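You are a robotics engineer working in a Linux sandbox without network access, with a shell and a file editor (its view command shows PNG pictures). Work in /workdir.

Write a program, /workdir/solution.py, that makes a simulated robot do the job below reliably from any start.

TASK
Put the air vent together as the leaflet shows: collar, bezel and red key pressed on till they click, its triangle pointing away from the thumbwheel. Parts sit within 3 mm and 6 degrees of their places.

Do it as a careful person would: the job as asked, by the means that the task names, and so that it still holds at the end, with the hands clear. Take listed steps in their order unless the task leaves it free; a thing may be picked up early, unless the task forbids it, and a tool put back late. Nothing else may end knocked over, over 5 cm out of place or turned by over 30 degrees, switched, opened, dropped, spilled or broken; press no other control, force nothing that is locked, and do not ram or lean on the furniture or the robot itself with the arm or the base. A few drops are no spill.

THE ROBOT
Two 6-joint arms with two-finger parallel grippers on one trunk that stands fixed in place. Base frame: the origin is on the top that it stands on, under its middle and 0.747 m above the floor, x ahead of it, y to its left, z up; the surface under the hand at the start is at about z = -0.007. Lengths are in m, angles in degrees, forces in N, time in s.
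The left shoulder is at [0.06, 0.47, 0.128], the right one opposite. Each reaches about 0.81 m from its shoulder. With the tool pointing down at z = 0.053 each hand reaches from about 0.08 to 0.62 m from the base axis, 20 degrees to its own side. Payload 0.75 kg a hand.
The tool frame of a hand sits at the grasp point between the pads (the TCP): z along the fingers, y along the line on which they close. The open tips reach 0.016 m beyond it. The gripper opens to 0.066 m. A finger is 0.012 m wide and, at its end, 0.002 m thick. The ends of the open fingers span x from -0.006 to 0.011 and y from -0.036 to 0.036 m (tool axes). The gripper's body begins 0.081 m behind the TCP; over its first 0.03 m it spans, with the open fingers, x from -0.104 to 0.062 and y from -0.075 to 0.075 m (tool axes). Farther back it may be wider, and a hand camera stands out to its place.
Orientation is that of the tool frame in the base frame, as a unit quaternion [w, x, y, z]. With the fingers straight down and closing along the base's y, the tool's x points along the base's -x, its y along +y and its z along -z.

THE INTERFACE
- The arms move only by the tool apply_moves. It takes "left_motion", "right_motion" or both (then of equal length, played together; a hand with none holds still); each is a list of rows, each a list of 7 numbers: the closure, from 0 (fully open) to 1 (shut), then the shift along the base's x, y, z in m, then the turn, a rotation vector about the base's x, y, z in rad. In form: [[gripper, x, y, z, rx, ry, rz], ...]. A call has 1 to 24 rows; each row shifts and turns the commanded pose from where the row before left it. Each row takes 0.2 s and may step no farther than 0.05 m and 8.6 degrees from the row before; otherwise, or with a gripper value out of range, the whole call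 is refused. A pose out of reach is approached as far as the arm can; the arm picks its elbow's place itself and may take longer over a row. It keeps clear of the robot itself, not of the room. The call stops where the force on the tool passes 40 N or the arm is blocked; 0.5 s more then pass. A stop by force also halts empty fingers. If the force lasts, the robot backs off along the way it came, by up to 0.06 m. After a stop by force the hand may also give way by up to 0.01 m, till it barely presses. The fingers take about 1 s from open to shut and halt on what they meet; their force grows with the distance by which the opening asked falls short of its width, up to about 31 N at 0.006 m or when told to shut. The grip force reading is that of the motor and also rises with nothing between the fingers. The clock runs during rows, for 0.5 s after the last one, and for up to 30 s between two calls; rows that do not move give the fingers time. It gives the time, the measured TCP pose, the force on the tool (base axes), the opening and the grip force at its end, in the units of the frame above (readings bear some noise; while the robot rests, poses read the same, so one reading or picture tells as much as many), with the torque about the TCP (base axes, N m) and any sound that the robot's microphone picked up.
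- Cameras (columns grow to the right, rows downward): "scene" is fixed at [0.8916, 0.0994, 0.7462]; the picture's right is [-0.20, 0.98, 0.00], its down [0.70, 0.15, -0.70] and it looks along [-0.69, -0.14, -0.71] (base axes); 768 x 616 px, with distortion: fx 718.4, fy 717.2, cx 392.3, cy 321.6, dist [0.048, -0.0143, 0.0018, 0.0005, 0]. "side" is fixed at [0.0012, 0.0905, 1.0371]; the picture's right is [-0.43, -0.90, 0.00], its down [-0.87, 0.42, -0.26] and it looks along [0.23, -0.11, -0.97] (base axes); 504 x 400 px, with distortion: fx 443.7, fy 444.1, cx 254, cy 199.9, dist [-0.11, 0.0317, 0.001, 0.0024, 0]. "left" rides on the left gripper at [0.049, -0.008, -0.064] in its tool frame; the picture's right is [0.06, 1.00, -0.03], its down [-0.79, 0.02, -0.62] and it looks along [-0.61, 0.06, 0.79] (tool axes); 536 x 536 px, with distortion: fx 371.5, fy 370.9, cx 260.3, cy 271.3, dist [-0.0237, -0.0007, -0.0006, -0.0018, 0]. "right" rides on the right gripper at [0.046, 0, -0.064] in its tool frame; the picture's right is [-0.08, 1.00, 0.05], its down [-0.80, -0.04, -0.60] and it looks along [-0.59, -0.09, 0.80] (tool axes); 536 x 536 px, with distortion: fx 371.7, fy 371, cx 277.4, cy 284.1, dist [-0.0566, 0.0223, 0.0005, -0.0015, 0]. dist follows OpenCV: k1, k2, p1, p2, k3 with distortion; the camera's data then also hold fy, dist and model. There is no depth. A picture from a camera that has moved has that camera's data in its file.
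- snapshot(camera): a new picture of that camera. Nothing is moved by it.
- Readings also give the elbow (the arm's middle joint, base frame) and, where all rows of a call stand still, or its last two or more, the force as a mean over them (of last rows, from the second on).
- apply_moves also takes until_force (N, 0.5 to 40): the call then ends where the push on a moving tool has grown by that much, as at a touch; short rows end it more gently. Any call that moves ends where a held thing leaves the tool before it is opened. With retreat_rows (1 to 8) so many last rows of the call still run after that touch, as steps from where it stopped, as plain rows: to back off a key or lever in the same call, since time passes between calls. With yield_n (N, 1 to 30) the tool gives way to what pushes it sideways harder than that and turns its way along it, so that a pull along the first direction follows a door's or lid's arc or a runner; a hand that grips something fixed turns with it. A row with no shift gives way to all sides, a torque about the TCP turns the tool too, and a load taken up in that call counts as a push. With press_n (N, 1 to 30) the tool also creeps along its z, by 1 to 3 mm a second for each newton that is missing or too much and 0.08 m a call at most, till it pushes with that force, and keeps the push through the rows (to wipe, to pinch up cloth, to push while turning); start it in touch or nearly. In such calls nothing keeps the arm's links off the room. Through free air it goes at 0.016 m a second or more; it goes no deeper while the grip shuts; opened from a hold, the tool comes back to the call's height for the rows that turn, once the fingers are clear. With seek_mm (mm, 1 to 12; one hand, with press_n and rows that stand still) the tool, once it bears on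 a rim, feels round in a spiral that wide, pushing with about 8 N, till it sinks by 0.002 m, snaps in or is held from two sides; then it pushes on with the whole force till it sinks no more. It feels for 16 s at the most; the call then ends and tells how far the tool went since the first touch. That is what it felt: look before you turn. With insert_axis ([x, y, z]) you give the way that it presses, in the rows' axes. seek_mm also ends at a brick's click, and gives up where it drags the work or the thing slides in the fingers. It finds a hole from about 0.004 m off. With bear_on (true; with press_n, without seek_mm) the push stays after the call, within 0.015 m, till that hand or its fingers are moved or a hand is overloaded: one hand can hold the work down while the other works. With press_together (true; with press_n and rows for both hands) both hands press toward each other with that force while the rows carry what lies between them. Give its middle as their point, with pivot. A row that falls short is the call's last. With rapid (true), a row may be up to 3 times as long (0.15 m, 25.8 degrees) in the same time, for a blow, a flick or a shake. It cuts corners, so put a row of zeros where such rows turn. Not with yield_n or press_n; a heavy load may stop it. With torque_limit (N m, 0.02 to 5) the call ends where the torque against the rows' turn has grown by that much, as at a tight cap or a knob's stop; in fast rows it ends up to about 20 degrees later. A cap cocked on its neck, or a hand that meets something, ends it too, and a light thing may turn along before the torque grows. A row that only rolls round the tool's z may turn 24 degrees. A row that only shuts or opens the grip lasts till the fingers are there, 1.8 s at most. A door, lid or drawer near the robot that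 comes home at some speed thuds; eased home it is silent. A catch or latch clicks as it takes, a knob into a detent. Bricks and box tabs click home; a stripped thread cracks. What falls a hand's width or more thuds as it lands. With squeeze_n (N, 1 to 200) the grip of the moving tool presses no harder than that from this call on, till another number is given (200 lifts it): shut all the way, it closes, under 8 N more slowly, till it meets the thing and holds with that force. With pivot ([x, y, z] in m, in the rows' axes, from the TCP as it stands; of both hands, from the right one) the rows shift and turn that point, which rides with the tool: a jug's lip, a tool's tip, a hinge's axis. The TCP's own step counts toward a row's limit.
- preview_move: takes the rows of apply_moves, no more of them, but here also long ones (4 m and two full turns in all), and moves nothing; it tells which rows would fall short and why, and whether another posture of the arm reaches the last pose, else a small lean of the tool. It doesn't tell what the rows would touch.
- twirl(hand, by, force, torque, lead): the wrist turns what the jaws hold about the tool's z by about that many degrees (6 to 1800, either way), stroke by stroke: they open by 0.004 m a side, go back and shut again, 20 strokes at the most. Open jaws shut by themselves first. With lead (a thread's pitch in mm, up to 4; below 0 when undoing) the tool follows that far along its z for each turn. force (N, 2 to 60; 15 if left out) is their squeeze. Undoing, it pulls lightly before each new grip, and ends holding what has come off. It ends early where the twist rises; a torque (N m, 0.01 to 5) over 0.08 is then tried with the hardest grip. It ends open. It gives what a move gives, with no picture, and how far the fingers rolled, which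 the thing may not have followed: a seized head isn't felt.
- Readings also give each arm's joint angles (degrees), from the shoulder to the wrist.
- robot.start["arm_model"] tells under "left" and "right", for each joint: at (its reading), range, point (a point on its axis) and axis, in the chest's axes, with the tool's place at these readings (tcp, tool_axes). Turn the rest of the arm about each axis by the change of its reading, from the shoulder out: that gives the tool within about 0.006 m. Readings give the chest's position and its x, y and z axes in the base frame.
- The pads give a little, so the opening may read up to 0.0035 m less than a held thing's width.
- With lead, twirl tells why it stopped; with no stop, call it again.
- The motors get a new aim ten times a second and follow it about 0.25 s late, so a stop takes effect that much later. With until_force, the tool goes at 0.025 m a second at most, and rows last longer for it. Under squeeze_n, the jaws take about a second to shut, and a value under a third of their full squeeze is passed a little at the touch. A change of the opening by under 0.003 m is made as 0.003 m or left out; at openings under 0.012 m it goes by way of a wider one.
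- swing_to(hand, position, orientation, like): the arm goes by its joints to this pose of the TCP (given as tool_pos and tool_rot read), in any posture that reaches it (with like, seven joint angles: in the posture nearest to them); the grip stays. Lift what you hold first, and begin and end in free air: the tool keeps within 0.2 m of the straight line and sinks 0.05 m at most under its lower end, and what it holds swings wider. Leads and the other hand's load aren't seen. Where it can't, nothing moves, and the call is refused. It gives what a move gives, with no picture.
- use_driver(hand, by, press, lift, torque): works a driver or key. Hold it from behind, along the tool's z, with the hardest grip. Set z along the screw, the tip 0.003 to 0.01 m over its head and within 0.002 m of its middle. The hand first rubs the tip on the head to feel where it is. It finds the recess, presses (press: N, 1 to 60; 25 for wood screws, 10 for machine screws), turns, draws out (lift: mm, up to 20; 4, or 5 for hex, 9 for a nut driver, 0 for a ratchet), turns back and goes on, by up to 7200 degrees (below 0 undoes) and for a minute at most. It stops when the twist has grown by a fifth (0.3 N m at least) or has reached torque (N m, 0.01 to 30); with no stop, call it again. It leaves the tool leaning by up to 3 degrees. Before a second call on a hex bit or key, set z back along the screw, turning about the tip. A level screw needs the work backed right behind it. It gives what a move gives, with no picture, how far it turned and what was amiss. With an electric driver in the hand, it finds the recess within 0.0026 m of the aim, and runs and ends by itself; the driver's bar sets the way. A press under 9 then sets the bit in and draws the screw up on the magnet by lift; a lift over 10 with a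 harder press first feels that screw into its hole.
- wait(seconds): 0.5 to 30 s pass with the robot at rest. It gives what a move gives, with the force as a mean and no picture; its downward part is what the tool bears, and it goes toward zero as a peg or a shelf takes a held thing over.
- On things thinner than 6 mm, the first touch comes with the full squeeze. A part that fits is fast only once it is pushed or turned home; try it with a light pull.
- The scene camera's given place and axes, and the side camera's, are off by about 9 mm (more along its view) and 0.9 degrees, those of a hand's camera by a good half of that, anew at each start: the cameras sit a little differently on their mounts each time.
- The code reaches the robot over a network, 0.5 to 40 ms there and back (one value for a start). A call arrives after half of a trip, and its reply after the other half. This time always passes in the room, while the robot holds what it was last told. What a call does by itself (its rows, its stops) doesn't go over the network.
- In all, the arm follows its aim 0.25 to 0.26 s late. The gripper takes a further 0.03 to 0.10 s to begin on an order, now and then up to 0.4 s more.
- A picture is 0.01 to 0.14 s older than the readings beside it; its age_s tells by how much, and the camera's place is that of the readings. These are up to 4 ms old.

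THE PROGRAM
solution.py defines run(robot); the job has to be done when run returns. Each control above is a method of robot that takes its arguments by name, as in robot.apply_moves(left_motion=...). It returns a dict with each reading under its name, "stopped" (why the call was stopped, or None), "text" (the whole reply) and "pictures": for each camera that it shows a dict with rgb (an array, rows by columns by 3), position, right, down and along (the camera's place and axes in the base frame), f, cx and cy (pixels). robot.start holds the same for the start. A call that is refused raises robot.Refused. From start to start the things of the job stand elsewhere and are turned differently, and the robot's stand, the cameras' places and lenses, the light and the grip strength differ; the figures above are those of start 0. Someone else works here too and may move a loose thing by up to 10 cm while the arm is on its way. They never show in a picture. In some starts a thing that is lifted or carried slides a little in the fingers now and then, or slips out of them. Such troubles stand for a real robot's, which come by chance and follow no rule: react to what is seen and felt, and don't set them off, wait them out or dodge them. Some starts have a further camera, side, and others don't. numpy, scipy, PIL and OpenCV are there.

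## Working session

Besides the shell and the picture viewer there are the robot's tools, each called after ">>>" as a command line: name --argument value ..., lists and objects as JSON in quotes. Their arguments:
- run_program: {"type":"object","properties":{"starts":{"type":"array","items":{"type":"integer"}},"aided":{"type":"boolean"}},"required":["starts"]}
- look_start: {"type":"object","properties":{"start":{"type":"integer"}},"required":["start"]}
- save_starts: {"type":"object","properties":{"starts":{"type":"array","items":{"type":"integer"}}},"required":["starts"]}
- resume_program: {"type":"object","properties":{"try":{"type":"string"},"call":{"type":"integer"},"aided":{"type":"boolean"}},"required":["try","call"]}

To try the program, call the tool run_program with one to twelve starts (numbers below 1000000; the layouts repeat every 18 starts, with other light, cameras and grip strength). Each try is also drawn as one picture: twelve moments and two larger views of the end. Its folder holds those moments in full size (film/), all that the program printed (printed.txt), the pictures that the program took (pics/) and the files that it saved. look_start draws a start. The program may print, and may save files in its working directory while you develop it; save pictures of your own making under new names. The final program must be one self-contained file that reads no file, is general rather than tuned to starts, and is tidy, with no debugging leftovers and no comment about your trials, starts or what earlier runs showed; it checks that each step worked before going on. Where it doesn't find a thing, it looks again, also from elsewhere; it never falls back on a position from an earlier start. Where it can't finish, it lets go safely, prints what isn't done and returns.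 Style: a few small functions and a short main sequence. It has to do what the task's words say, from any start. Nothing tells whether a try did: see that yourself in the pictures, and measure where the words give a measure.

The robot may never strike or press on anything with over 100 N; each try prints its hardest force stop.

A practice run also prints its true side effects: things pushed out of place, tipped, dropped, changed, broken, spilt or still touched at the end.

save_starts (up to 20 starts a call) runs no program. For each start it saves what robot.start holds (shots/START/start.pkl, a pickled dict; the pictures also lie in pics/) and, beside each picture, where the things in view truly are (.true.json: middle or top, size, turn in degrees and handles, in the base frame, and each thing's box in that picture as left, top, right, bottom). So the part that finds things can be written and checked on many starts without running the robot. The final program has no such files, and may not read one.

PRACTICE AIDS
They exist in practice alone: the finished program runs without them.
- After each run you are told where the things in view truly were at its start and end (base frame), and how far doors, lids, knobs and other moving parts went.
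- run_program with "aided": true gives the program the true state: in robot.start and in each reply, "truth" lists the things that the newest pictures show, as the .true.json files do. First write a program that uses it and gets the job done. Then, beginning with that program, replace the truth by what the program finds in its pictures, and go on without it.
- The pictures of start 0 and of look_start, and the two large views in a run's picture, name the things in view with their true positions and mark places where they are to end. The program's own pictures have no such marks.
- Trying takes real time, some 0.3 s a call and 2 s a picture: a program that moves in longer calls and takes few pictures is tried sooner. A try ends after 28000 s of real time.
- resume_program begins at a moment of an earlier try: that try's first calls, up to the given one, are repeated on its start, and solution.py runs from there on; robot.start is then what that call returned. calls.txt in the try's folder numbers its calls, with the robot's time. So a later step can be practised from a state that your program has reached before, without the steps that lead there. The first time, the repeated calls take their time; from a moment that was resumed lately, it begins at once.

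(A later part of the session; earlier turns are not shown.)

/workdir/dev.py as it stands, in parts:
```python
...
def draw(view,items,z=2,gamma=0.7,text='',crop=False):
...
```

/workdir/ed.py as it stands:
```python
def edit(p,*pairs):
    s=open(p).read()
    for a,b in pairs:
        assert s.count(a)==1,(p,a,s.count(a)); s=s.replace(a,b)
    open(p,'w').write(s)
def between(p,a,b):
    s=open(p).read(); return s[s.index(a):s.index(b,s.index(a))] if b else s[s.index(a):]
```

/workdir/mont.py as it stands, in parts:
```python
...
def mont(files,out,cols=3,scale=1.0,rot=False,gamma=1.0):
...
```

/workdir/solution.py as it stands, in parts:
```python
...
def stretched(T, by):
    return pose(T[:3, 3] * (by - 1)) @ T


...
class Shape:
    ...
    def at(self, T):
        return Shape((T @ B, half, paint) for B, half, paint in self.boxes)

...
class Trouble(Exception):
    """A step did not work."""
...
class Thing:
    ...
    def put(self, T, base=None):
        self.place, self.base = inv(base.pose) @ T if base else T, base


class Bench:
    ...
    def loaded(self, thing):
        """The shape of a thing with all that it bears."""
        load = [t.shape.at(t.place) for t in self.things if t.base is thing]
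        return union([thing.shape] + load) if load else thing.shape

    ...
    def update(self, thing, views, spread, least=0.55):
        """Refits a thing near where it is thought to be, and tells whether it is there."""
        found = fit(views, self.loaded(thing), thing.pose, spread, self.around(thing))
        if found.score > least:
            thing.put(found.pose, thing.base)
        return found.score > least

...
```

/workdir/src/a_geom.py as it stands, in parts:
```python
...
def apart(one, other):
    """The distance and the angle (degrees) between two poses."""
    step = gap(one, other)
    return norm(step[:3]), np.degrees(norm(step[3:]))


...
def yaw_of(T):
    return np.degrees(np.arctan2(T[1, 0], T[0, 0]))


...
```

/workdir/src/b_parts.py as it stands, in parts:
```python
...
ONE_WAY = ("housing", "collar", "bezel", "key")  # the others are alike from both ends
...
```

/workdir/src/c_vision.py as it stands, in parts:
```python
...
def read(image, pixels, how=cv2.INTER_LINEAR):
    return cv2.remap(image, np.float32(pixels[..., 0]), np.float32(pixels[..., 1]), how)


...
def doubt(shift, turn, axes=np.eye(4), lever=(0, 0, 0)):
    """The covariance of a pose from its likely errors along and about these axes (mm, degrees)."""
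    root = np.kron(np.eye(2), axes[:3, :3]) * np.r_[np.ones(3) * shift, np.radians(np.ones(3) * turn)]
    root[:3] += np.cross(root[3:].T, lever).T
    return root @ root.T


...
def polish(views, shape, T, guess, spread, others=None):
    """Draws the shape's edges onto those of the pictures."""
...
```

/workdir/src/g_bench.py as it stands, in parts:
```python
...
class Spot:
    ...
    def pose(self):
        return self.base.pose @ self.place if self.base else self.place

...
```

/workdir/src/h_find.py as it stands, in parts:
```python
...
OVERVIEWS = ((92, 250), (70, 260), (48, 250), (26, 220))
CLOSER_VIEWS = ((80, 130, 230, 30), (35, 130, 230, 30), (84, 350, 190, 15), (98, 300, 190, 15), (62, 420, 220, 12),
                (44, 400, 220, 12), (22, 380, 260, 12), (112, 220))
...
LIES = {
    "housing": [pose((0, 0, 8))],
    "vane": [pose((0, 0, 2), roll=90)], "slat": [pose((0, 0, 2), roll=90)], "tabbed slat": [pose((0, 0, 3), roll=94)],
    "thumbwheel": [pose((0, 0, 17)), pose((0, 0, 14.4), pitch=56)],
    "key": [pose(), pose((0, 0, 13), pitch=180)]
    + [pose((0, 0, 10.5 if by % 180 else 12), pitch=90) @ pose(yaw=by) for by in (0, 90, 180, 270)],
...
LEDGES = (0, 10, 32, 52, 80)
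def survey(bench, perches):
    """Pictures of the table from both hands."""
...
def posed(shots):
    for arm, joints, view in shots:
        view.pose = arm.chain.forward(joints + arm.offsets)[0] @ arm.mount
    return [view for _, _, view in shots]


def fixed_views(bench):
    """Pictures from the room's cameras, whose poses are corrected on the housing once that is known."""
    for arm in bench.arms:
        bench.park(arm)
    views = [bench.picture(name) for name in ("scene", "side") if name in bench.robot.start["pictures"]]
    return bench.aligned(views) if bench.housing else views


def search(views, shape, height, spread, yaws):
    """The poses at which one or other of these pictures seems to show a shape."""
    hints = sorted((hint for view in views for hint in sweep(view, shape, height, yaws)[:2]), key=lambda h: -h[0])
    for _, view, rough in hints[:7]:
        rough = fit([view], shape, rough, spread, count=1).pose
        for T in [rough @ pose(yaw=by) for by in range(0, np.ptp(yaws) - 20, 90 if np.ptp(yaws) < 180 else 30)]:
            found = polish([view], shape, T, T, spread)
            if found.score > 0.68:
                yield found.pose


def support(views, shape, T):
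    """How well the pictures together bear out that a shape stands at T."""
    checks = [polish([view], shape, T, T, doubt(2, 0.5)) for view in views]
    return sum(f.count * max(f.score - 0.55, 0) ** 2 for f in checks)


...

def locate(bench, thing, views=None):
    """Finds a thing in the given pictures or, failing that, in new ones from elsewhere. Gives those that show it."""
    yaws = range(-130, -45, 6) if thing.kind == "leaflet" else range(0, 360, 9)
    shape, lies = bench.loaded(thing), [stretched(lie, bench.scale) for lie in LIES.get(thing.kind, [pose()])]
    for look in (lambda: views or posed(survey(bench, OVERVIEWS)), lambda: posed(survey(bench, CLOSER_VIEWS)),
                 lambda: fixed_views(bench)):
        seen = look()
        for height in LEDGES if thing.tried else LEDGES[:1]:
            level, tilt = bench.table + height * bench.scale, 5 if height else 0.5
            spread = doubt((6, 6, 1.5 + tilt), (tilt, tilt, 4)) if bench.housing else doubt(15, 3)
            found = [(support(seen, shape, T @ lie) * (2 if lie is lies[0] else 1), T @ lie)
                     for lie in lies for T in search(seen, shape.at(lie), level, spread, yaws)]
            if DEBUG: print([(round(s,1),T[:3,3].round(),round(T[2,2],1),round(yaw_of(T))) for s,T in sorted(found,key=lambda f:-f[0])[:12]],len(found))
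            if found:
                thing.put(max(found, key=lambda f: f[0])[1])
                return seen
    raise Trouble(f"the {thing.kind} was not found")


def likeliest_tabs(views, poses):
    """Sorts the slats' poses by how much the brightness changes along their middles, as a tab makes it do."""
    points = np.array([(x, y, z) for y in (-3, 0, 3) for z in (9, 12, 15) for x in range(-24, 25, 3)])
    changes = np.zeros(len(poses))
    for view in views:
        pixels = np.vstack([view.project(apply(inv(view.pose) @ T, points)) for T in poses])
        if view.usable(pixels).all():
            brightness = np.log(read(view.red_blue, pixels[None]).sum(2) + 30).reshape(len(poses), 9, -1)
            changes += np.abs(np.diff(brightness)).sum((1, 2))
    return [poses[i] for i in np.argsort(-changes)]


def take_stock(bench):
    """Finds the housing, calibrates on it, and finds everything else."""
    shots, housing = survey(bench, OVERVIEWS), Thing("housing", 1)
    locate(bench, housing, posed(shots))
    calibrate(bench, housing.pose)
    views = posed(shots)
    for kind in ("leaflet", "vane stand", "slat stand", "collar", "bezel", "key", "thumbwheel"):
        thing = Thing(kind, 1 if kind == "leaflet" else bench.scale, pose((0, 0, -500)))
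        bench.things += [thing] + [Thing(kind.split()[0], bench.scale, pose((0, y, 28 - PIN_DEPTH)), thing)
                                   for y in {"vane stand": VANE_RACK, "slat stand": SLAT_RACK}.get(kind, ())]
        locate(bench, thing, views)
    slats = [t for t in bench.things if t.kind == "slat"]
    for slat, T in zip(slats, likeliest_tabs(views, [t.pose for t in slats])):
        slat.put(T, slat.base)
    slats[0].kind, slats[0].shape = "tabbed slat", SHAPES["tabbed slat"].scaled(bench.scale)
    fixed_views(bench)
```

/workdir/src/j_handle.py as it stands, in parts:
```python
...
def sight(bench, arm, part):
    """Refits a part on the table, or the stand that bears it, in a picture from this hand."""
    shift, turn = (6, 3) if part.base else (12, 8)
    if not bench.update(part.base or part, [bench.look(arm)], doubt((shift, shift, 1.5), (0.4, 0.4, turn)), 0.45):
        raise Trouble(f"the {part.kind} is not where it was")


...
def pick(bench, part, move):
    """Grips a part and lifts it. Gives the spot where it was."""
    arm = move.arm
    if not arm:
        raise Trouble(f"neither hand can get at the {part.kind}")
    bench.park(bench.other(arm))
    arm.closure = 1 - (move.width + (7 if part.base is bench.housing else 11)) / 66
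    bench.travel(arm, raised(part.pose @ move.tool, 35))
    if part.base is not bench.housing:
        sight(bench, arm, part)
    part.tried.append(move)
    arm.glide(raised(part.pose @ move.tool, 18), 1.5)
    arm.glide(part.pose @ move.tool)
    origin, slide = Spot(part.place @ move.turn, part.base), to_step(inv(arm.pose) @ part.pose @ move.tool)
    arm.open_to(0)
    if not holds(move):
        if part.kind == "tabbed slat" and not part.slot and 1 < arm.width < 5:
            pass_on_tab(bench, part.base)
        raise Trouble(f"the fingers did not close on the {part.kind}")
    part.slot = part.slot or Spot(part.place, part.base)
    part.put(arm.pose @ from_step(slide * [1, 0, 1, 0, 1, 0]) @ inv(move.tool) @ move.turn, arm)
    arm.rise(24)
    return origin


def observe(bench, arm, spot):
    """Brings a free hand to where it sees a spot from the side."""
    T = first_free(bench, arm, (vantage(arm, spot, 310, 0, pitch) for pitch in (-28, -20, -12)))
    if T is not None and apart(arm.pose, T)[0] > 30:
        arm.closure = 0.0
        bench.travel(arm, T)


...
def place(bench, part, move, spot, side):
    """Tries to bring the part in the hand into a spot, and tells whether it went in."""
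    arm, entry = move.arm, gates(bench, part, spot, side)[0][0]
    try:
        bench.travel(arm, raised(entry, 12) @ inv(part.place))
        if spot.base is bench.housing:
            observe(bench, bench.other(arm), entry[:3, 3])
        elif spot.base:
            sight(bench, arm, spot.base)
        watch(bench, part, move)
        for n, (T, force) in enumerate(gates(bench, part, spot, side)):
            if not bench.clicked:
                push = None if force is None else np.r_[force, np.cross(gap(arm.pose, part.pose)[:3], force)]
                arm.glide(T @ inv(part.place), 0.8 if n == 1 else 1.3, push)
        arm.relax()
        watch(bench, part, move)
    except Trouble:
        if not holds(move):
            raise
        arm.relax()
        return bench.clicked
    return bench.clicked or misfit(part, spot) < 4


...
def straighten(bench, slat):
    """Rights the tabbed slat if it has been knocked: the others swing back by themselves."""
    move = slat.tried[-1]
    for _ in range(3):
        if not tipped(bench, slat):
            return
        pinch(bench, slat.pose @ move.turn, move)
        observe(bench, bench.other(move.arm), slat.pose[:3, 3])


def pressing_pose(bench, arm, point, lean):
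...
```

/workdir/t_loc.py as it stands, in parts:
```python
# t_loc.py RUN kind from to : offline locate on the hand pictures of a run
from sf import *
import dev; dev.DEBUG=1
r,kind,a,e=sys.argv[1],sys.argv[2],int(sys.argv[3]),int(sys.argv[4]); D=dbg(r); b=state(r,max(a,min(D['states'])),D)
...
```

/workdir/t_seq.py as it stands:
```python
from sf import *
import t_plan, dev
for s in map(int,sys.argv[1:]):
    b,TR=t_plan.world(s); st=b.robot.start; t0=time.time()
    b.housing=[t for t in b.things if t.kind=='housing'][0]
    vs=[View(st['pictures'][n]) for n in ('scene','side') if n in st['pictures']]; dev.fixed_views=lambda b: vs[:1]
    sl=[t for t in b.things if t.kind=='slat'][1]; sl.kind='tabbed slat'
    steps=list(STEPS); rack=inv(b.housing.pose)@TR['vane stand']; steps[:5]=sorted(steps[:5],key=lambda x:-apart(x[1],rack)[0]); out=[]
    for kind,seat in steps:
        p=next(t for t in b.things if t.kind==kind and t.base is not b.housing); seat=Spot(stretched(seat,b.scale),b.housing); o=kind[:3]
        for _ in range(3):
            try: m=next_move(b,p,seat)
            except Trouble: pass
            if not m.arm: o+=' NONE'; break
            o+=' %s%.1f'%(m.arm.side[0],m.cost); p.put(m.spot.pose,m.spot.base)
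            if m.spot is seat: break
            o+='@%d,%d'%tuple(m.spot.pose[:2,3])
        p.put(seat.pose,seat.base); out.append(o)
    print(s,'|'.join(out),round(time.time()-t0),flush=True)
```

View /workdir/v/f.png

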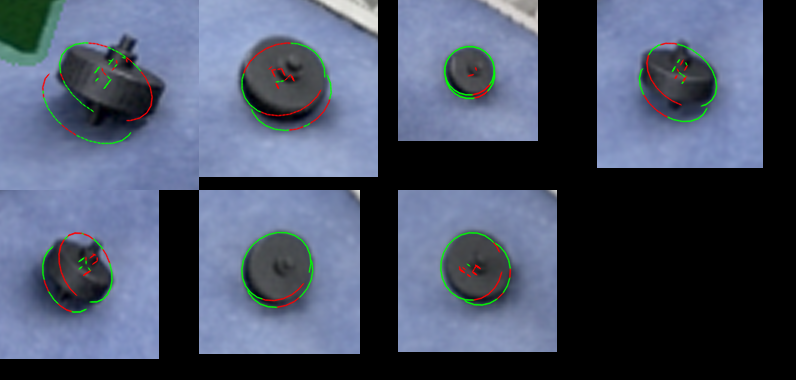

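```bash
cd /workdir && cat > t3.py <<'E'
import sys; sys.argv=['x','017_start310','thumbwheel','680','708']
s=open('t_loc.py').read(); exec(s[:s.index('try:')])
R=[]
print([x for n in sorted(D['truth']) if 700<n<708 for x in D['truth'][n] if x['name']=='thumbwheel'][-1])
for yaw in range(0,360,20):
  for pitch in (56,70,85):
    T=pose((368,26,b.table+13.5),yaw,pitch)
    f=polish(V,t.shape,T,T,doubt((2,2,.5),6)); R.append(f)
for f in sorted(R,key=lambda f:-f.score)[:8]:  print(round(f.score,2),f.pose[:3,3],f.pose[:3,0],round(yaw_of(f.pose)),round(support(V,t.shape,f.pose)))
f=max(R,key=lambda f:f.score); print(b.table,b.scale)
sc=[polish([v],t.shape,f.pose,f.pose,doubt(2,.5)) for v in V]; print([(v.n,round(g.score,2),int(g.count)) for v,g in zip(V,sc)])
mont([draw(v,[(t.shape,f.pose)],z=4,crop=True) for v,g in zip(V,sc) if g.count>20],'v/f.png',4)
E
python3 t3.py | sed 's/np.float64//g'
```

```text
{'name': 'thumbwheel', 'centre': [0.367, 0.026, 0.003], 'size': [0.03, 0.032, 0.032], 'yaw': -94.0, 'tilt': 57, 'foot_top_z': [-0.02, 0.027]}
0.6 [370.41  22.86   3.09] [ 0.04  0.59 -0.8 ] 86 24
0.59 [370.78  23.29   2.99] [-0.04  0.58 -0.82] 94 17
0.58 [370.84  23.46   2.95] [-0.06  0.55 -0.84] 96 12
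0.56 [371.18  24.07   2.33] [ 0.49  0.44 -0.75] 42 26
0.56 [370.63  23.44   2.73] [ 0.39  0.54 -0.74] 55 30
0.55 [371.36  23.65   2.24] [ 0.61 -0.01 -0.79] -1 14
0.55 [371.29  23.94   2.37] [ 0.57  0.28 -0.77] 26 21
0.55 [371.07  23.83   2.67] [ 0.42 -0.12 -0.9 ] -15 13
-9.345086687802274 0.9330022585129939
[(690, (0.73), 135), (691, (0.69), 116), (692, (0.71), 105), (695, 0.0, 0), (697, (0.75), 139), (699, (0.64), 145), (701, 0.0, 0), (703, 0.0, 0), (705, (0.72), 104), (707, (0.77), 95)]
```

View /workdir/v/f.png

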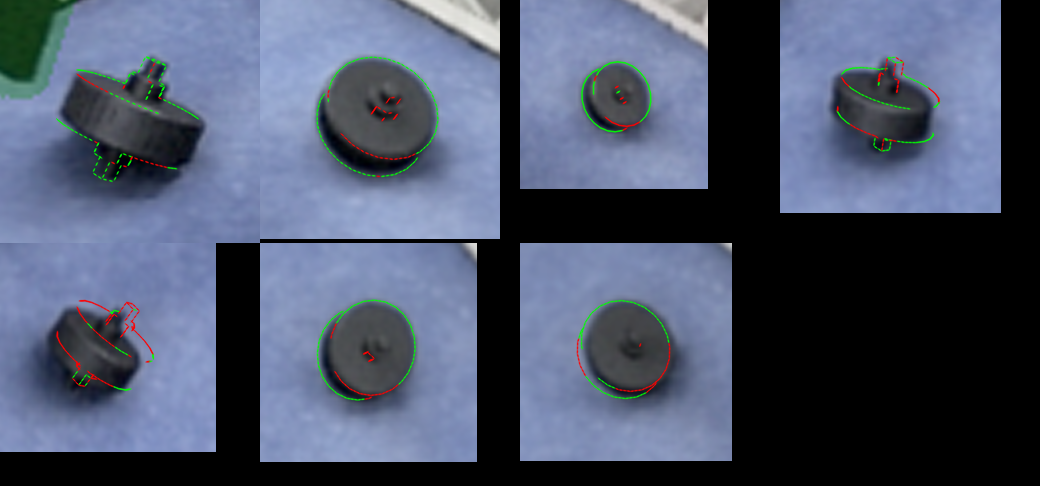

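```bash
cd /workdir && python3 - <<'E'
from ed import *
edit('src/h_find.py',("max(f.score - 0.55, 0) ** 2 for f in checks","max(f.score - 0.55, 0) for f in checks"),
("for by in range(0, np.ptp(yaws) - 20, 90 if np.ptp(yaws) < 180 else 30)]","for by in range(0, 360 if np.ptp(yaws) > 180 else 1, 30)]"),
("if DEBUG: print([(round(s,1),T[:3,3].round(),round(T[2,2],1),round(yaw_of(T))) for s,T in sorted(found,key=lambda f:-f[0])[:12]],len(found))","DEBUG[:]=sorted(found,key=lambda f:-f[0])"))
E
sed -i 's/dev.DEBUG=1/dev.DEBUG=[]/' t_loc.py
cat > t_all.py <<'E'
import sys; runs=sys.argv[1:]; s=open('t_loc.py').read()
for r in runs:
    sys.argv=['x',r,'key','1','24']; exec(s[:s.index('try:')]); out=[]
    for kind in ("vane stand", "slat stand", "collar", "bezel", "key", "thumbwheel"):
        t=next(t for t in b.things if t.kind==kind); T0=t.pose
        try: locate(b,t,V)
        except Trouble: out.append(kind+' NONE'); continue
        F=dev.DEBUG; sym=360 if kind in ONE_WAY else 180
        dy=lambda A,B: abs((yaw_of(A)-yaw_of(B)+sym/2)%sym-sym/2)
        other=[s_ for s_,T in F if apart(T,t.pose)[0]>12 or dy(T,t.pose)>25 or abs(T[2,2]-t.pose[2,2])>.2]
        out.append('%s %.0fmm %.0fd %s%.0f/%.0f'%(kind[:4],apart(T0,t.pose)[0],dy(T0,t.pose),'' if t.upright else 'DOWN ',F[0][0],max(other+[0])))
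    print(r,' | '.join(out),round(time.time()-t0),flush=True)
E
python3 t_loc.py 017_start310 thumbwheel 680 708 | head -1
(python3 t_all.py 017_start30{0,1,2,3,4,5} 016_start{29,30,37} > /tmp/a.txt 2>&1 &  python3 t_all.py 017_start3{06,07,08,09,10,11} 016_start{40,79,139} > /tmp/b.txt 2>&1; wait); cat /tmp/a.txt /tmp/b.txt
```

```text
[368.51  21.9    4.41] [88.14 55.99  0.02] 13.195180654525757
Still running in the background as job /tmp/bash_jobs.1000/de3070c3f3b6 (pid 6054).
```

```bash
cat /tmp/a.txt /tmp/b.txt
```

```text
017_start300 vane 1mm 0d 1169/0 | slat 2mm 0d 1894/0 | collar NONE | beze 0mm 0d 753/463 | key 2mm 0d 408/159 | thum 1mm 0d 337/47 89
017_start301 vane 1mm 0d 1679/0 | slat 0mm 0d 2611/0 | coll 0mm 0d 1162/0 | beze 0mm 0d 670/0 | key 3mm 3d 590/332 | thum 2mm 1d 376/0 96
017_start302 vane 3mm 0d 1600/0 | slat 2mm 0d 3130/0 | coll 0mm 0d 1362/837 | beze 0mm 0d 1418/875 | key 2mm 1d 424/283 | thum 5mm 3d 502/32 90
017_start303 vane 0mm 0d 1224/0 | slat 1mm 0d 2067/0 | coll 0mm 0d 746/313 | beze 0mm 0d 1358/779 | key 4mm 1d 806/349 | thum 1mm 2d 303/51 93
017_start304 vane 1mm 0d 1247/506 | slat 1mm 0d 2674/0 | coll 1mm 0d 958/0 | beze 0mm 0d 1396/852 | key 2mm 3d 540/313 | thum 1mm 1d 301/63 91
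017_start305 vane 1mm 0d 1583/0 | slat 2mm 0d 2301/0 | coll 0mm 0d 1367/823 | beze 0mm 0d 1342/857 | key 0mm 0d 460/225 | thum 828mm 8d 41/37 88
016_start29 vane 0mm 0d 1488/596 | slat 0mm 0d 3328/0 | coll 0mm 0d 711/290 | beze 1mm 0d 1482/922 | key 1mm 1d 219/125 | thum 4mm 1d 488/20 90
016_start30 vane 1mm 0d 1300/0 | slat 3mm 0d 2786/0 | coll 0mm 0d 1046/692 | beze 0mm 0d 955/627 | key 0mm 2d 421/199 | thum 1mm 2d 398/51 86
016_start37 vane 3mm 0d 831/0 | slat 4mm 0d 3255/0 | coll 4mm 0d 1472/813 | beze 0mm 0d 631/0 | key 4mm 1d 575/286 | thum 1mm 1d 414/0 88
017_start306 vane 0mm 0d 1202/0 | slat 2mm 0d 2217/0 | coll 1mm 0d 1211/641 | beze 0mm 0d 941/0 | key 1mm 5d 391/230 | thum 1mm 3d 341/22 92
017_start307 vane 0mm 0d 1108/0 | slat 4mm 0d 2909/696 | coll 0mm 0d 1803/1028 | beze 1mm 0d 688/437 | key 4mm 1d 668/348 | thumbwheel NONE 94
017_start308 vane 0mm 0d 1454/0 | slat 2mm 0d 2612/0 | coll 2mm 0d 1569/1002 | beze 2mm 0d 1530/873 | key 2mm 4d 405/252 | thum 3mm 1d 474/66 94
017_start309 vane 1mm 0d 1190/0 | slat 4mm 0d 3467/0 | coll 0mm 0d 926/594 | beze 0mm 0d 1794/1006 | key 2mm 1d 620/385 | thum 2mm 0d 404/46 92
017_start310 vane 1mm 0d 1679/739 | slat 0mm 0d 2056/0 | coll 0mm 0d 1588/933 | beze 1mm 0d 1858/1120 | key 2mm 0d 493/265 | thum 3mm 2d 530/85 85
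017_start311 vane 0mm 0d 1740/0 | slat 1mm 0d 1603/0 | coll 0mm 0d 1082/685 | beze 3mm 0d 1478/794 | key 2mm 1d 357/165 | thum 3mm 1d 565/72 86
016_start40 vane 0mm 0d 1470/0 | slat 0mm 0d 1968/0 | coll 1mm 0d 1644/1057 | beze 1mm 0d 1641/961 | key 4mm 1d 490/226 | thum 4mm 2d 612/63 87
016_start79 vane 1mm 0d 1026/219 | slat 2mm 0d 1727/0 | coll 0mm 0d 1275/766 | beze 0mm 0d 590/284 | key 4mm 1d 308/170 | thum 1mm 0d 396/37 86
016_start139 vane 0mm 0d 1540/0 | slat 2mm 0d 2475/0 | coll 0mm 0d 804/0 | beze 0mm 0d 692/398 | key 4mm 0d 584/245 | thum 1mm 1d 342/0 91
```

```bash
cd /workdir && python3 t_loc.py 017_start305 thumbwheel 1 26 | sed 's/np.float64//g'; grep -m3 -n . runs/017_start305/printed.txt;  grep -m1 -n . runs/017_start3{00,01,07}/printed.txt; head -30 runs/017_start305/calls.txt | cut -c1-60 | grep snap
```

```text
[ 809.42 -781.78   17.82] [-143.13    0.01   -0.03] 15.390358686447144
[(3, 0.0, 0), (5, 0.0, 0), (7, 0.0, 0), (9, 0.0, 0), (11, 0.0, 0), (13, 0.0, 0), (15, 0.0, 0), (17, 0.0, 0), (19, (0.69), 150), (21, 0.0, 0), (23, 0.0, 0), (25, 0.0, 0)]
[([0.109, -0.342, 0.011], -151.0, 0)]
1:vane 89 L:2.0 p1.4 i0.6 R:0.0 p1.9 i0.5
2:vane 182 L:2.0 p1.2 i0.4 R:0.0 p1.6 i0.6
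3:vane 274 L:2.0 p1.0 i0.6 R:0.0 p1.8 i0.4
runs/017_start300/printed.txt:1:vane 55 L:2.3 p1.1 i0.5
runs/017_start301/printed.txt:1:vane 55 L:0.1 p1.5 i0.8
runs/017_start307/printed.txt:1:vane 85 L:0.5 p1.6 i0.7
3 7.2 s snapshot
5 8.7 s snapshot
7 10.1 s snapshot
9 11.5 s snapshot
11 14.0 s snapshot
13 15.4 s snapshot
15 16.8 s snapshot
17 18.1 s snapshot
19 33.6 s snapshot
21 35.7 s snapshot
23 40.2 s snapshot
25 44.2 s snapshot
27 48.0 s snapshot
30 55.6 s snapshot
```

View /workdir/v/f.png

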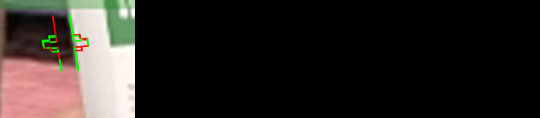

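```bash
cd /workdir && python3 - <<'E'
from ed import *
s=open('src/h_find.py').read()
a=s.index('def locate('); b=s.index('def likeliest_tabs(')
s=s[:a]+'''def candidates(bench, thing, views, height):
    """Poses at which a thing may lie this high over the table, each with a weight that favours its usual lie."""
    yaws = range(-130, -45, 6) if thing.kind == "leaflet" else range(0, 360, 9)
    tilt = 5 if height else 0.5
    spread = doubt((6, 6, 1.5 + tilt), (tilt, tilt, 4)) if bench.housing else doubt(15, 3)
    for n, lie in enumerate(stretched(lie, bench.scale) for lie in LIES.get(thing.kind, [pose()])):
        for T in search(views, bench.loaded(thing).at(lie), bench.table + height * bench.scale, spread, yaws):
            yield T @ lie, 1 if n else 2


def locate(bench, thing, views=None):
    """Finds a thing in the given pictures or, while in doubt, in more from elsewhere. Gives the pictures."""
    shape, seen, found, most = bench.loaded(thing), [], [], 0
    for look in (lambda: views or posed(survey(bench, OVERVIEWS)), lambda: posed(survey(bench, CLOSER_VIEWS)),
                 lambda: fixed_views(bench)):
        new = look()
        seen += new
        for height in LEDGES if thing.tried else LEDGES[:1]:
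            found += candidates(bench, thing, new, height)
            for T, weight in found:
                weight *= support(seen, shape, T)
                if weight > most:
                    most = weight
                    thing.put(T)
            if most > 110:
                return seen
    if most < 50:
        raise Trouble(f"the {thing.kind} was not found")
    return seen


'''+s[b:]
open('src/h_find.py','w').write(s)
edit('src/j_handle.py',
('''    """Refits a part on the table, or the stand that bears it, in a picture from this hand."""
    shift, turn = (6, 3) if part.base else (12, 8)
    if not bench.update(part.base or part, [bench.look(arm)], doubt((shift, shift, 1.5), (0.4, 0.4, turn)), 0.45):
        raise Trouble(f"the {part.kind} is not where it was")
''','''    """Refits a part on the table, or the stand that bears it, in a picture from this hand, if it is there."""
    shift, turn = (6, 3) if part.base else (12, 8)
    return bench.update(part.base or part, [bench.look(arm)], doubt((shift, shift, 1.5), (0.4, 0.4, turn)), 0.45)
'''),
('''    if part.base is not bench.housing:
        sight(bench, arm, part)
''','''    if part.base is not bench.housing and not sight(bench, arm, part):
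        raise Trouble(f"the {part.kind} is not where it was")
'''),
('''            sight(bench, arm, spot.base)
''','''            sight(bench, arm, spot)
'''),
('''        observe(bench, bench.other(move.arm), slat.pose[:3, 3])
''','''        observe(bench, bench.other(move.arm), slat.pose[:3, 3])
    print("The tabbed slat may still be leaning.")
'''))
E
python3 t_loc.py 017_start310 thumbwheel 680 708 | head -1; python3 t_loc.py 017_start305 thumbwheel 1 26 | head -1;  python3 t_seq.py | tail -3; ./mk.sh ex/dbg.py ex/full.py; grep -n DEBUG solution.py
```

```text
[368.51  21.9    4.41] [88.14 55.99  0.02] 12.91070818901062
the thumbwheel was not found 14.44054365158081
1419 solution.py
```

>>> run_program --starts '[300,303,310,312,313,314]' --aided true

```text
start 300: the program ran to its end; ended at 1025 s after 901 calls; force stops 0; side effects: none; picture: runs/018_start300/film.png
truly, at the start (base frame, m): short vane middle [0.224, 0.294, 0.011], turned -164.0 degrees; short vane middle [0.232, 0.265, 0.011], turned -164.0 degrees; short vane middle [0.24, 0.237, 0.011], turned -164.0 degrees; short vane middle [0.248, 0.208, 0.011], turned -164.0 degrees; short vane middle [0.256, 0.18, 0.011], turned -164.0 degrees; long slat middle [0.247, -0.247, 0.011], turned 123.0 degrees; tabbed slat middle [0.2, -0.277, 0.014], turned 123.0 degrees; long slat middle [0.177, -0.293, 0.011], turned 123.0 degrees; long slat middle [0.224, -0.262, 0.011], turned 123.0 degrees; thumbwheel middle [0.372, 0.082, 0.007], turned 132.0 degrees; vent collar middle [0.396, 0.252, 0.008], turned 113.0 degrees; vent bezel middle [0.415, -0.375, 0.0], turned 170.0 degrees; hazard key middle [0.119, 0.286, -0.003], turned -16.0 degrees; vent housing middle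 [0.275, -0.028, 0.015], turned -83.0 degrees; wheel stand middle [0.422, -0.12, 0.004], turned -31.0 degrees; leaflet middle [0.57, -0.058, 0.123], turned -76.0 degrees
truly, at the end (base frame, m): short vane middle [0.273, -0.012, 0.026], turned -173.0 degrees; short vane middle [0.275, -0.036, 0.026], turned -173.0 degrees; long slat middle [0.281, -0.012, 0.054], turned -83.0 degrees; tabbed slat middle [0.264, -0.014, 0.057], turned -83.0 degrees; long slat middle [0.298, -0.009, 0.054], turned -83.0 degrees; long slat middle [0.248, -0.016, 0.054], turned -83.0 degrees; thumbwheel middle [0.27, -0.096, 0.057], turned 97.0 degrees; vent collar middle [0.275, -0.028, 0.044], turned -83.0 degrees; vent bezel middle [0.275, -0.028, 0.065], turned -83.0 degrees; hazard key middle [0.304, -0.092, 0.075], turned -83.0 degrees; slat stand middle [0.21, -0.271, 0.004], turned -57.0 degrees; vane stand middle [0.238, 0.241, 0.004], turned 16.0 degrees; wheel stand middle [0.422, -0.12, 0.004], turned -31.0 degrees; vent housing middle [0.275, -0.028, 0.015], turned -83.0 degrees
vane 55 L:2.4 p1.1 i0.3
vane 108 L:0.7 p1.0 i0.5
vane 153 L:0.0 p1.6 i0.5
vane 196 L:0.0 p1.2 i0.6
vane 247 L:0.0 p1.1 i0.5
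collar 297 L:1.3 p3.5 i0.8 F9 snap
tabbed slat 375 R:0.0 p0.7 i0.7
slat 433 R:0.5 p2.8 i0.4
slat 487 R:0.4 p3.2 i0.4
slat 541 R:0.9 p1.3 i0.3
thumbwheel 598 L:2.0 p0.2 R:0.0 p1.3 i0.8
bezel 694 R:0.9 p2.8 i0.7 F10 snap
key 776 L:5.0 p0.8 R:0.5 p0.4 i0.5 F8 snap
901 1417

start 303: the program ran to its end; ended at 931 s after 879 calls; force stops 0; side effects: none; picture: runs/018_start303/film.png
truly, at the start (base frame, m): short vane middle [0.047, 0.269, 0.017], turned -168.0 degrees; short vane middle [0.054, 0.237, 0.017], turned -168.0 degrees; short vane middle [0.061, 0.204, 0.017], turned -168.0 degrees; short vane middle [0.068, 0.172, 0.017], turned -168.0 degrees; short vane middle [0.075, 0.139, 0.017], turned -168.0 degrees; long slat middle [0.201, -0.32, 0.017], turned 102.0 degrees; tabbed slat middle [0.231, -0.314, 0.02], turned 102.0 degrees; long slat middle [0.17, -0.327, 0.017], turned 102.0 degrees; long slat middle [0.262, -0.307, 0.017], turned 102.0 degrees; thumbwheel middle [0.378, 0.022, 0.012], turned 114.0 degrees; vent collar middle [0.325, 0.272, 0.013], turned -19.0 degrees; vent bezel middle [0.41, -0.255, 0.004], turned -79.0 degrees; hazard key middle [0.142, -0.212, 0.001], turned -78.0 degrees; wheel stand middle [0.345, -0.056, 0.009], turned -75.0 degrees; vent housing middle [0.211, -0.066, 0.021], turned -79.0 degrees; slat stand middle [0.216, -0.317, 0.009], turned -78.0 degrees
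truly, at the end (base frame, m): short vane middle [0.198, 0.005, 0.033], turned 11.0 degrees; short vane middle [0.203, -0.022, 0.033], turned -169.0 degrees; short vane middle [0.208, -0.049, 0.033], turned -169.0 degrees; short vane middle [0.213, -0.075, 0.033], turned -169.0 degrees; short vane middle [0.218, -0.101, 0.033], turned -170.0 degrees; long slat middle [0.217, -0.047, 0.066], turned 101.0 degrees; tabbed slat middle [0.198, -0.051, 0.069], turned -79.0 degrees; long slat middle [0.235, -0.043, 0.066], turned -79.0 degrees; long slat middle [0.18, -0.054, 0.066], turned -79.0 degrees; thumbwheel middle [0.211, -0.142, 0.069], turned 101.0 degrees; vent collar middle [0.211, -0.066, 0.054], turned -79.0 degrees; vent bezel middle [0.211, -0.066, 0.077], turned -79.0 degrees; hazard key middle [0.248, -0.136, 0.089], turned -79.0 degrees; slat stand middle [0.215, -0.316, 0.009], turned -78.0 degrees; vent housing middle [0.211, -0.066, 0.021], turned -79.0 degrees; detailing brush middle [0.512, 0.437, 0.005], turned -96.0 degrees
vane 53 L:2.0 p1.0 i0.8 R:0.0 p1.2 i0.7
vane 148 L:1.8 p0.8 i0.8
vane 196 L:0.1 p2.2 i0.5
vane 245 L:0.0 p0.8 i0.8
vane 299 L:1.2 p1.0 i0.8
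collar 349 L:1.1 p1.4 i0.5 F9 snap
tabbed slat 428 R:0.0 p0.8 i1.0
slat 482 R:0.3 p1.2 i2.3
slat 538 R:0.1 p0.9 i0.5
slat 589 R:1.1 p1.6 i0.4
thumbwheel 641 R:1.1 p0.6 i0.7
bezel 694 R:0.9 p9.4 p2.3 i0.7 F16 snap
key 802 R:1.8 p0.6 i0.5 F14 snap
879 1341

start 310: the program ran to its end; ended at 916 s after 883 calls; force stops 0; side effects: none; picture: runs/018_start310/film.png
truly, at the start (base frame, m): short vane middle [0.184, -0.369, 0.01], turned 21.0 degrees; short vane middle [0.174, -0.341, 0.01], turned 21.0 degrees; short vane middle [0.163, -0.313, 0.01], turned -159.0 degrees; short vane middle [0.152, -0.285, 0.01], turned 21.0 degrees; short vane middle [0.142, -0.257, 0.01], turned -160.0 degrees; long slat middle [0.132, 0.228, 0.01], turned -87.0 degrees; tabbed slat middle [0.104, 0.227, 0.013], turned 93.0 degrees; long slat middle [0.16, 0.23, 0.01], turned -87.0 degrees; long slat middle [0.076, 0.225, 0.01], turned 93.0 degrees; thumbwheel middle [0.298, -0.016, 0.006], turned -46.0 degrees; vent collar middle [0.334, 0.241, 0.007], turned -102.0 degrees; vent bezel middle [0.372, -0.292, -0.001], turned 0.0 degrees; hazard key middle [0.06, -0.148, -0.004], turned 133.0 degrees; detailing brush middle [0.532, 0.398, 0.0], turned -94.0 degrees; vane stand middle [0.163, -0.313, 0.003], turned -159.0 degrees; cleaner bottle middle [0.507, -0.52, 0.083], turned -64.0 degrees
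truly, at the end (base frame, m): short vane middle [0.209, 0.022, 0.025], turned 180.0 degrees; short vane middle [0.209, -0.002, 0.025], turned 180.0 degrees; short vane middle [0.209, -0.026, 0.025], turned 180.0 degrees; short vane middle [0.208, -0.051, 0.025], turned 0.0 degrees; short vane middle [0.208, -0.075, 0.025], turned 179.0 degrees; long slat middle [0.183, -0.027, 0.054], turned -91.0 degrees; tabbed slat middle [0.199, -0.027, 0.057], turned 89.0 degrees; long slat middle [0.216, -0.027, 0.054], turned -91.0 degrees; long slat middle [0.233, -0.027, 0.054], turned 89.0 degrees; thumbwheel middle [0.194, -0.11, 0.057], turned 89.0 degrees; vent collar middle [0.208, -0.042, 0.044], turned -91.0 degrees; vent bezel middle [0.208, -0.042, 0.065], turned -91.0 degrees; hazard key middle [0.228, -0.111, 0.075], turned -90.0 degrees; vane stand middle [0.165, -0.313, 0.003], turned -159.0 degrees; slat stand middle [0.118, 0.226, 0.003], turned 94.0 degrees; cleaner bottle middle [0.507, -0.52, 0.083], turned -64.0 degrees
vane 55 R:1.2 p6.0 p4.0 p1.0 i0.6
vane 157 R:1.2 p0.5 i0.7
vane 203 R:0.8 p0.8 i0.7
vane 248 R:0.6 p0.6 i0.6
vane 292 R:0.0 p1.4 i0.5
collar 336 L:0.8 p3.7 i0.6 F9 snap
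tabbed slat 412 L:0.0 p1.4 i0.8
slat 462 L:0.5 p1.4 i0.7
slat 512 L:0.4 p1.2 i0.7
slat 563 L:0.7 p1.6 i0.6
the thumbwheel is not where it was; looking again
thumbwheel 617 R:0.6 !620 R:0.5 p1.2 i0.8
bezel 697 R:1.4 p8.5 p1.5 i0.2 F13 snap
key 810 R:0.3 p1.5 i1.2 F12 snap
883 1358

start 312: the program ran to its end; ended at 972 s after 887 calls; force stops 0; side effects: none; picture: runs/018_start312/film.png
truly, at the start (base frame, m): short vane middle [0.315, 0.244, 0.011], turned 178.0 degrees; short vane middle [0.313, 0.212, 0.011], turned 178.0 degrees; short vane middle [0.312, 0.181, 0.011], turned 178.0 degrees; short vane middle [0.311, 0.149, 0.011], turned 178.0 degrees; short vane middle [0.31, 0.117, 0.011], turned 178.0 degrees; long slat middle [0.278, -0.373, 0.011], turned -95.0 degrees; tabbed slat middle [0.189, -0.365, 0.014], turned 85.0 degrees; long slat middle [0.248, -0.37, 0.011], turned 85.0 degrees; long slat middle [0.219, -0.368, 0.011], turned -95.0 degrees; thumbwheel middle [0.444, -0.048, 0.007], turned -70.0 degrees; vent collar middle [0.456, 0.175, 0.008], turned -78.0 degrees; vent bezel middle [0.404, -0.296, 0.0], turned -106.0 degrees; hazard key middle [0.082, 0.121, -0.003], turned -32.0 degrees; vane stand middle [0.312, 0.181, 0.004], turned -2.0 degrees; vent housing middle [0.3, -0.069, 0.016], turned -92.0 degrees; wheel stand middle [0.419, -0.11, 0.004], turned -104.0 degrees
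truly, at the end (base frame, m): short vane middle [0.299, -0.103, 0.027], turned -3.0 degrees; short vane middle [0.3, -0.078, 0.027], turned -3.0 degrees; short vane middle [0.301, -0.052, 0.027], turned 178.0 degrees; short vane middle [0.303, -0.027, 0.027], turned 177.0 degrees; short vane middle [0.304, -0.001, 0.027], turned -3.0 degrees; long slat middle [0.31, -0.053, 0.058], turned 87.0 degrees; tabbed slat middle [0.292, -0.052, 0.061], turned -93.0 degrees; long slat middle [0.274, -0.051, 0.058], turned 87.0 degrees; long slat middle [0.328, -0.053, 0.058], turned 87.0 degrees; thumbwheel middle [0.283, -0.14, 0.061], turned -93.0 degrees; vent collar middle [0.3, -0.069, 0.047], turned -93.0 degrees; vent bezel middle [0.3, -0.069, 0.069], turned -93.0 degrees; hazard key middle [0.318, -0.142, 0.08], turned -93.0 degrees; slat stand middle [0.234, -0.367, 0.004], turned -95.0 degrees; vane stand middle [0.313, 0.182, 0.004], turned -1.0 degrees; vent housing middle [0.3, -0.069, 0.016], turned -93.0 degrees
vane 55 L:2.0 p0.9 i0.7 R:0.0 p1.8 i0.6
vane 144 L:2.0 p0.9 i0.7 R:0.0 p1.6 i0.6
vane 228 L:1.9 p0.8 i1.1
vane 276 L:0.4 p4.0 i0.8
vane 321 L:0.0 p1.2 i0.7
collar 365 L:1.4 p3.1 i0.2 F7 snap
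tabbed slat 437 R:1.6 p2.7 i0.6
slat 492 R:0.4 p4.1 p2.6 i0.5
slat 577 R:0.4 p2.2 i0.7
slat 625 R:1.2 p0.7 i0.3
thumbwheel 680 R:0.8 p1.1 i0.9
bezel 728 R:0.9 p2.3 i0.7 F12 snap
key 808 R:2.1 p2.2 i0.2 F10 snap
887 1344

start 313: the program ran to its end; ended at 1060 s after 988 calls; force stops 0; side effects: none; picture: runs/018_start313/film.png
truly, at the start (base frame, m): short vane middle [0.252, -0.205, 0.015], turned -167.0 degrees; short vane middle [0.259, -0.235, 0.015], turned -167.0 degrees; short vane middle [0.266, -0.266, 0.015], turned -167.0 degrees; short vane middle [0.273, -0.297, 0.015], turned -167.0 degrees; short vane middle [0.281, -0.327, 0.015], turned -167.0 degrees; long slat middle [0.08, 0.291, 0.015], turned 152.0 degrees; tabbed slat middle [0.052, 0.239, 0.018], turned 152.0 degrees; long slat middle [0.038, 0.213, 0.015], turned 152.0 degrees; long slat middle [0.066, 0.265, 0.015], turned 152.0 degrees; thumbwheel middle [0.153, 0.07, 0.01], turned -124.0 degrees; vent collar middle [0.339, 0.235, 0.011], turned -66.0 degrees; vent bezel middle [0.552, -0.217, 0.003], turned 4.0 degrees; hazard key middle [0.091, 0.025, 0.0], turned -72.0 degrees; wheel stand middle [0.417, 0.033, 0.007], turned -55.0 degrees; vent housing middle [0.241, 0.033, 0.019], turned -79.0 degrees; leaflet middle [0.571, 0.103, 0.126], turned -79.0 degrees
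truly, at the end (base frame, m): short vane middle [0.248, 0.0, 0.031], turned -169.0 degrees; short vane middle [0.243, 0.025, 0.031], turned -169.0 degrees; short vane middle [0.238, 0.05, 0.031], turned 11.0 degrees; short vane middle [0.233, 0.075, 0.031], turned 12.0 degrees; short vane middle [0.228, 0.1, 0.031], turned 11.0 degrees; long slat middle [0.212, 0.044, 0.061], turned 101.0 degrees; tabbed slat middle [0.23, 0.048, 0.064], turned -79.0 degrees; long slat middle [0.265, 0.054, 0.061], turned -78.0 degrees; long slat middle [0.247, 0.051, 0.061], turned 101.0 degrees; thumbwheel middle [0.242, -0.039, 0.064], turned -79.0 degrees; vent collar middle [0.242, 0.033, 0.05], turned -79.0 degrees; vent bezel middle [0.242, 0.033, 0.072], turned -79.0 degrees; hazard key middle [0.277, -0.033, 0.083], turned -78.0 degrees; vane stand middle [0.267, -0.266, 0.007], turned 14.0 degrees; slat stand middle [0.06, 0.253, 0.007], turned -29.0 degrees; detailing brush middle [0.452, 0.567, 0.004], turned -86.0 degrees
vane 55 R:4.4 p2.9 i0.2
vane 102 R:1.8 p1.4 i0.8
vane 147 R:0.4 p1.1 i0.8
vane 202 R:0.0 p1.1 i0.6
vane 251 R:0.0 p1.3 i0.9
collar 297 L:0.0 p3.3 i0.7 F9 snap
tabbed slat 366 L:0.0 p1.2 i0.8
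slat 420 L:1.2 p1.2 i0.2
slat 470 L:0.3 p1.2 i0.3
slat 519 L:0.4 p0.8 i0.5
thumbwheel 580 R:0.0 p3.3 i0.8
bezel 631 R:2.1 p12.1 p8.1 p17.8 p9.2 p1.0 R:2.5 p4.9 p2.3 i0.3 F10 snap
key 919 R:5.4 snap
988 1578

start 314: the program ran to its end; ended at 870 s after 812 calls; force stops 0; side effects: none; picture: runs/018_start314/film.png
truly, at the start (base frame, m): short vane middle [0.218, 0.329, 0.014], turned -159.0 degrees; short vane middle [0.23, 0.298, 0.014], turned -159.0 degrees; short vane middle [0.242, 0.267, 0.014], turned 22.0 degrees; short vane middle [0.254, 0.237, 0.014], turned -159.0 degrees; short vane middle [0.266, 0.206, 0.014], turned -159.0 degrees; long slat middle [0.193, -0.274, 0.014], turned 90.0 degrees; tabbed slat middle [0.162, -0.274, 0.017], turned 90.0 degrees; long slat middle [0.255, -0.274, 0.014], turned 90.0 degrees; long slat middle [0.224, -0.274, 0.014], turned 90.0 degrees; thumbwheel middle [0.137, -0.149, 0.009], turned 84.0 degrees; vent collar middle [0.375, 0.276, 0.01], turned -85.0 degrees; vent bezel middle [0.422, -0.418, 0.001], turned 160.0 degrees; hazard key middle [0.39, 0.037, -0.002], turned -12.0 degrees; vent housing middle [0.25, -0.019, 0.019], turned -83.0 degrees; wheel stand middle [0.42, -0.053, 0.006], turned -103.0 degrees; vane stand middle [0.242, 0.267, 0.006], turned 21.0 degrees
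truly, at the end (base frame, m): short vane middle [0.254, -0.055, 0.03], turned -172.0 degrees; short vane middle [0.25, -0.028, 0.03], turned 7.0 degrees; short vane middle [0.247, -0.001, 0.03], turned -173.0 degrees; short vane middle [0.243, 0.025, 0.03], turned 7.0 degrees; short vane middle [0.24, 0.052, 0.03], turned 7.0 degrees; long slat middle [0.22, -0.005, 0.063], turned 97.0 degrees; tabbed slat middle [0.238, -0.003, 0.066], turned 97.0 degrees; long slat middle [0.275, 0.002, 0.063], turned 97.0 degrees; long slat middle [0.257, -0.001, 0.063], turned 97.0 degrees; thumbwheel middle [0.245, -0.095, 0.066], turned 97.0 degrees; vent collar middle [0.25, -0.019, 0.051], turned -83.0 degrees; vent bezel middle [0.25, -0.019, 0.074], turned -83.0 degrees; hazard key middle [0.282, -0.091, 0.086], turned -83.0 degrees; slat stand middle [0.206, -0.274, 0.006], turned -90.0 degrees; vane stand middle [0.242, 0.268, 0.006], turned 21.0 degrees; vent housing middle [0.25, -0.019, 0.019], turned -83.0 degrees
vane 55 L:2.2 p1.3 i0.8
vane 100 L:0.0 p1.4 i0.9
vane 149 L:0.0 p0.9 i0.9
vane 198 L:0.0 p1.3 i0.7
vane 247 L:0.0 p0.8 i0.7
collar 292 L:0.8 p2.4 i0.5 F8 snap
tabbed slat 369 R:0.6 p3.3 i0.5
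slat 426 R:1.0 p1.8 i0.9
slat 477 R:0.2 p1.1 i0.7
slat 532 R:0.3 p1.2 i0.4
thumbwheel 587 R:0.0 p3.9 i0.9
bezel 636 R:0.9 p2.9 i0.4 F12 snap
key 726 R:3.3 p1.4 i0.6 F15 snap
812 1276
```

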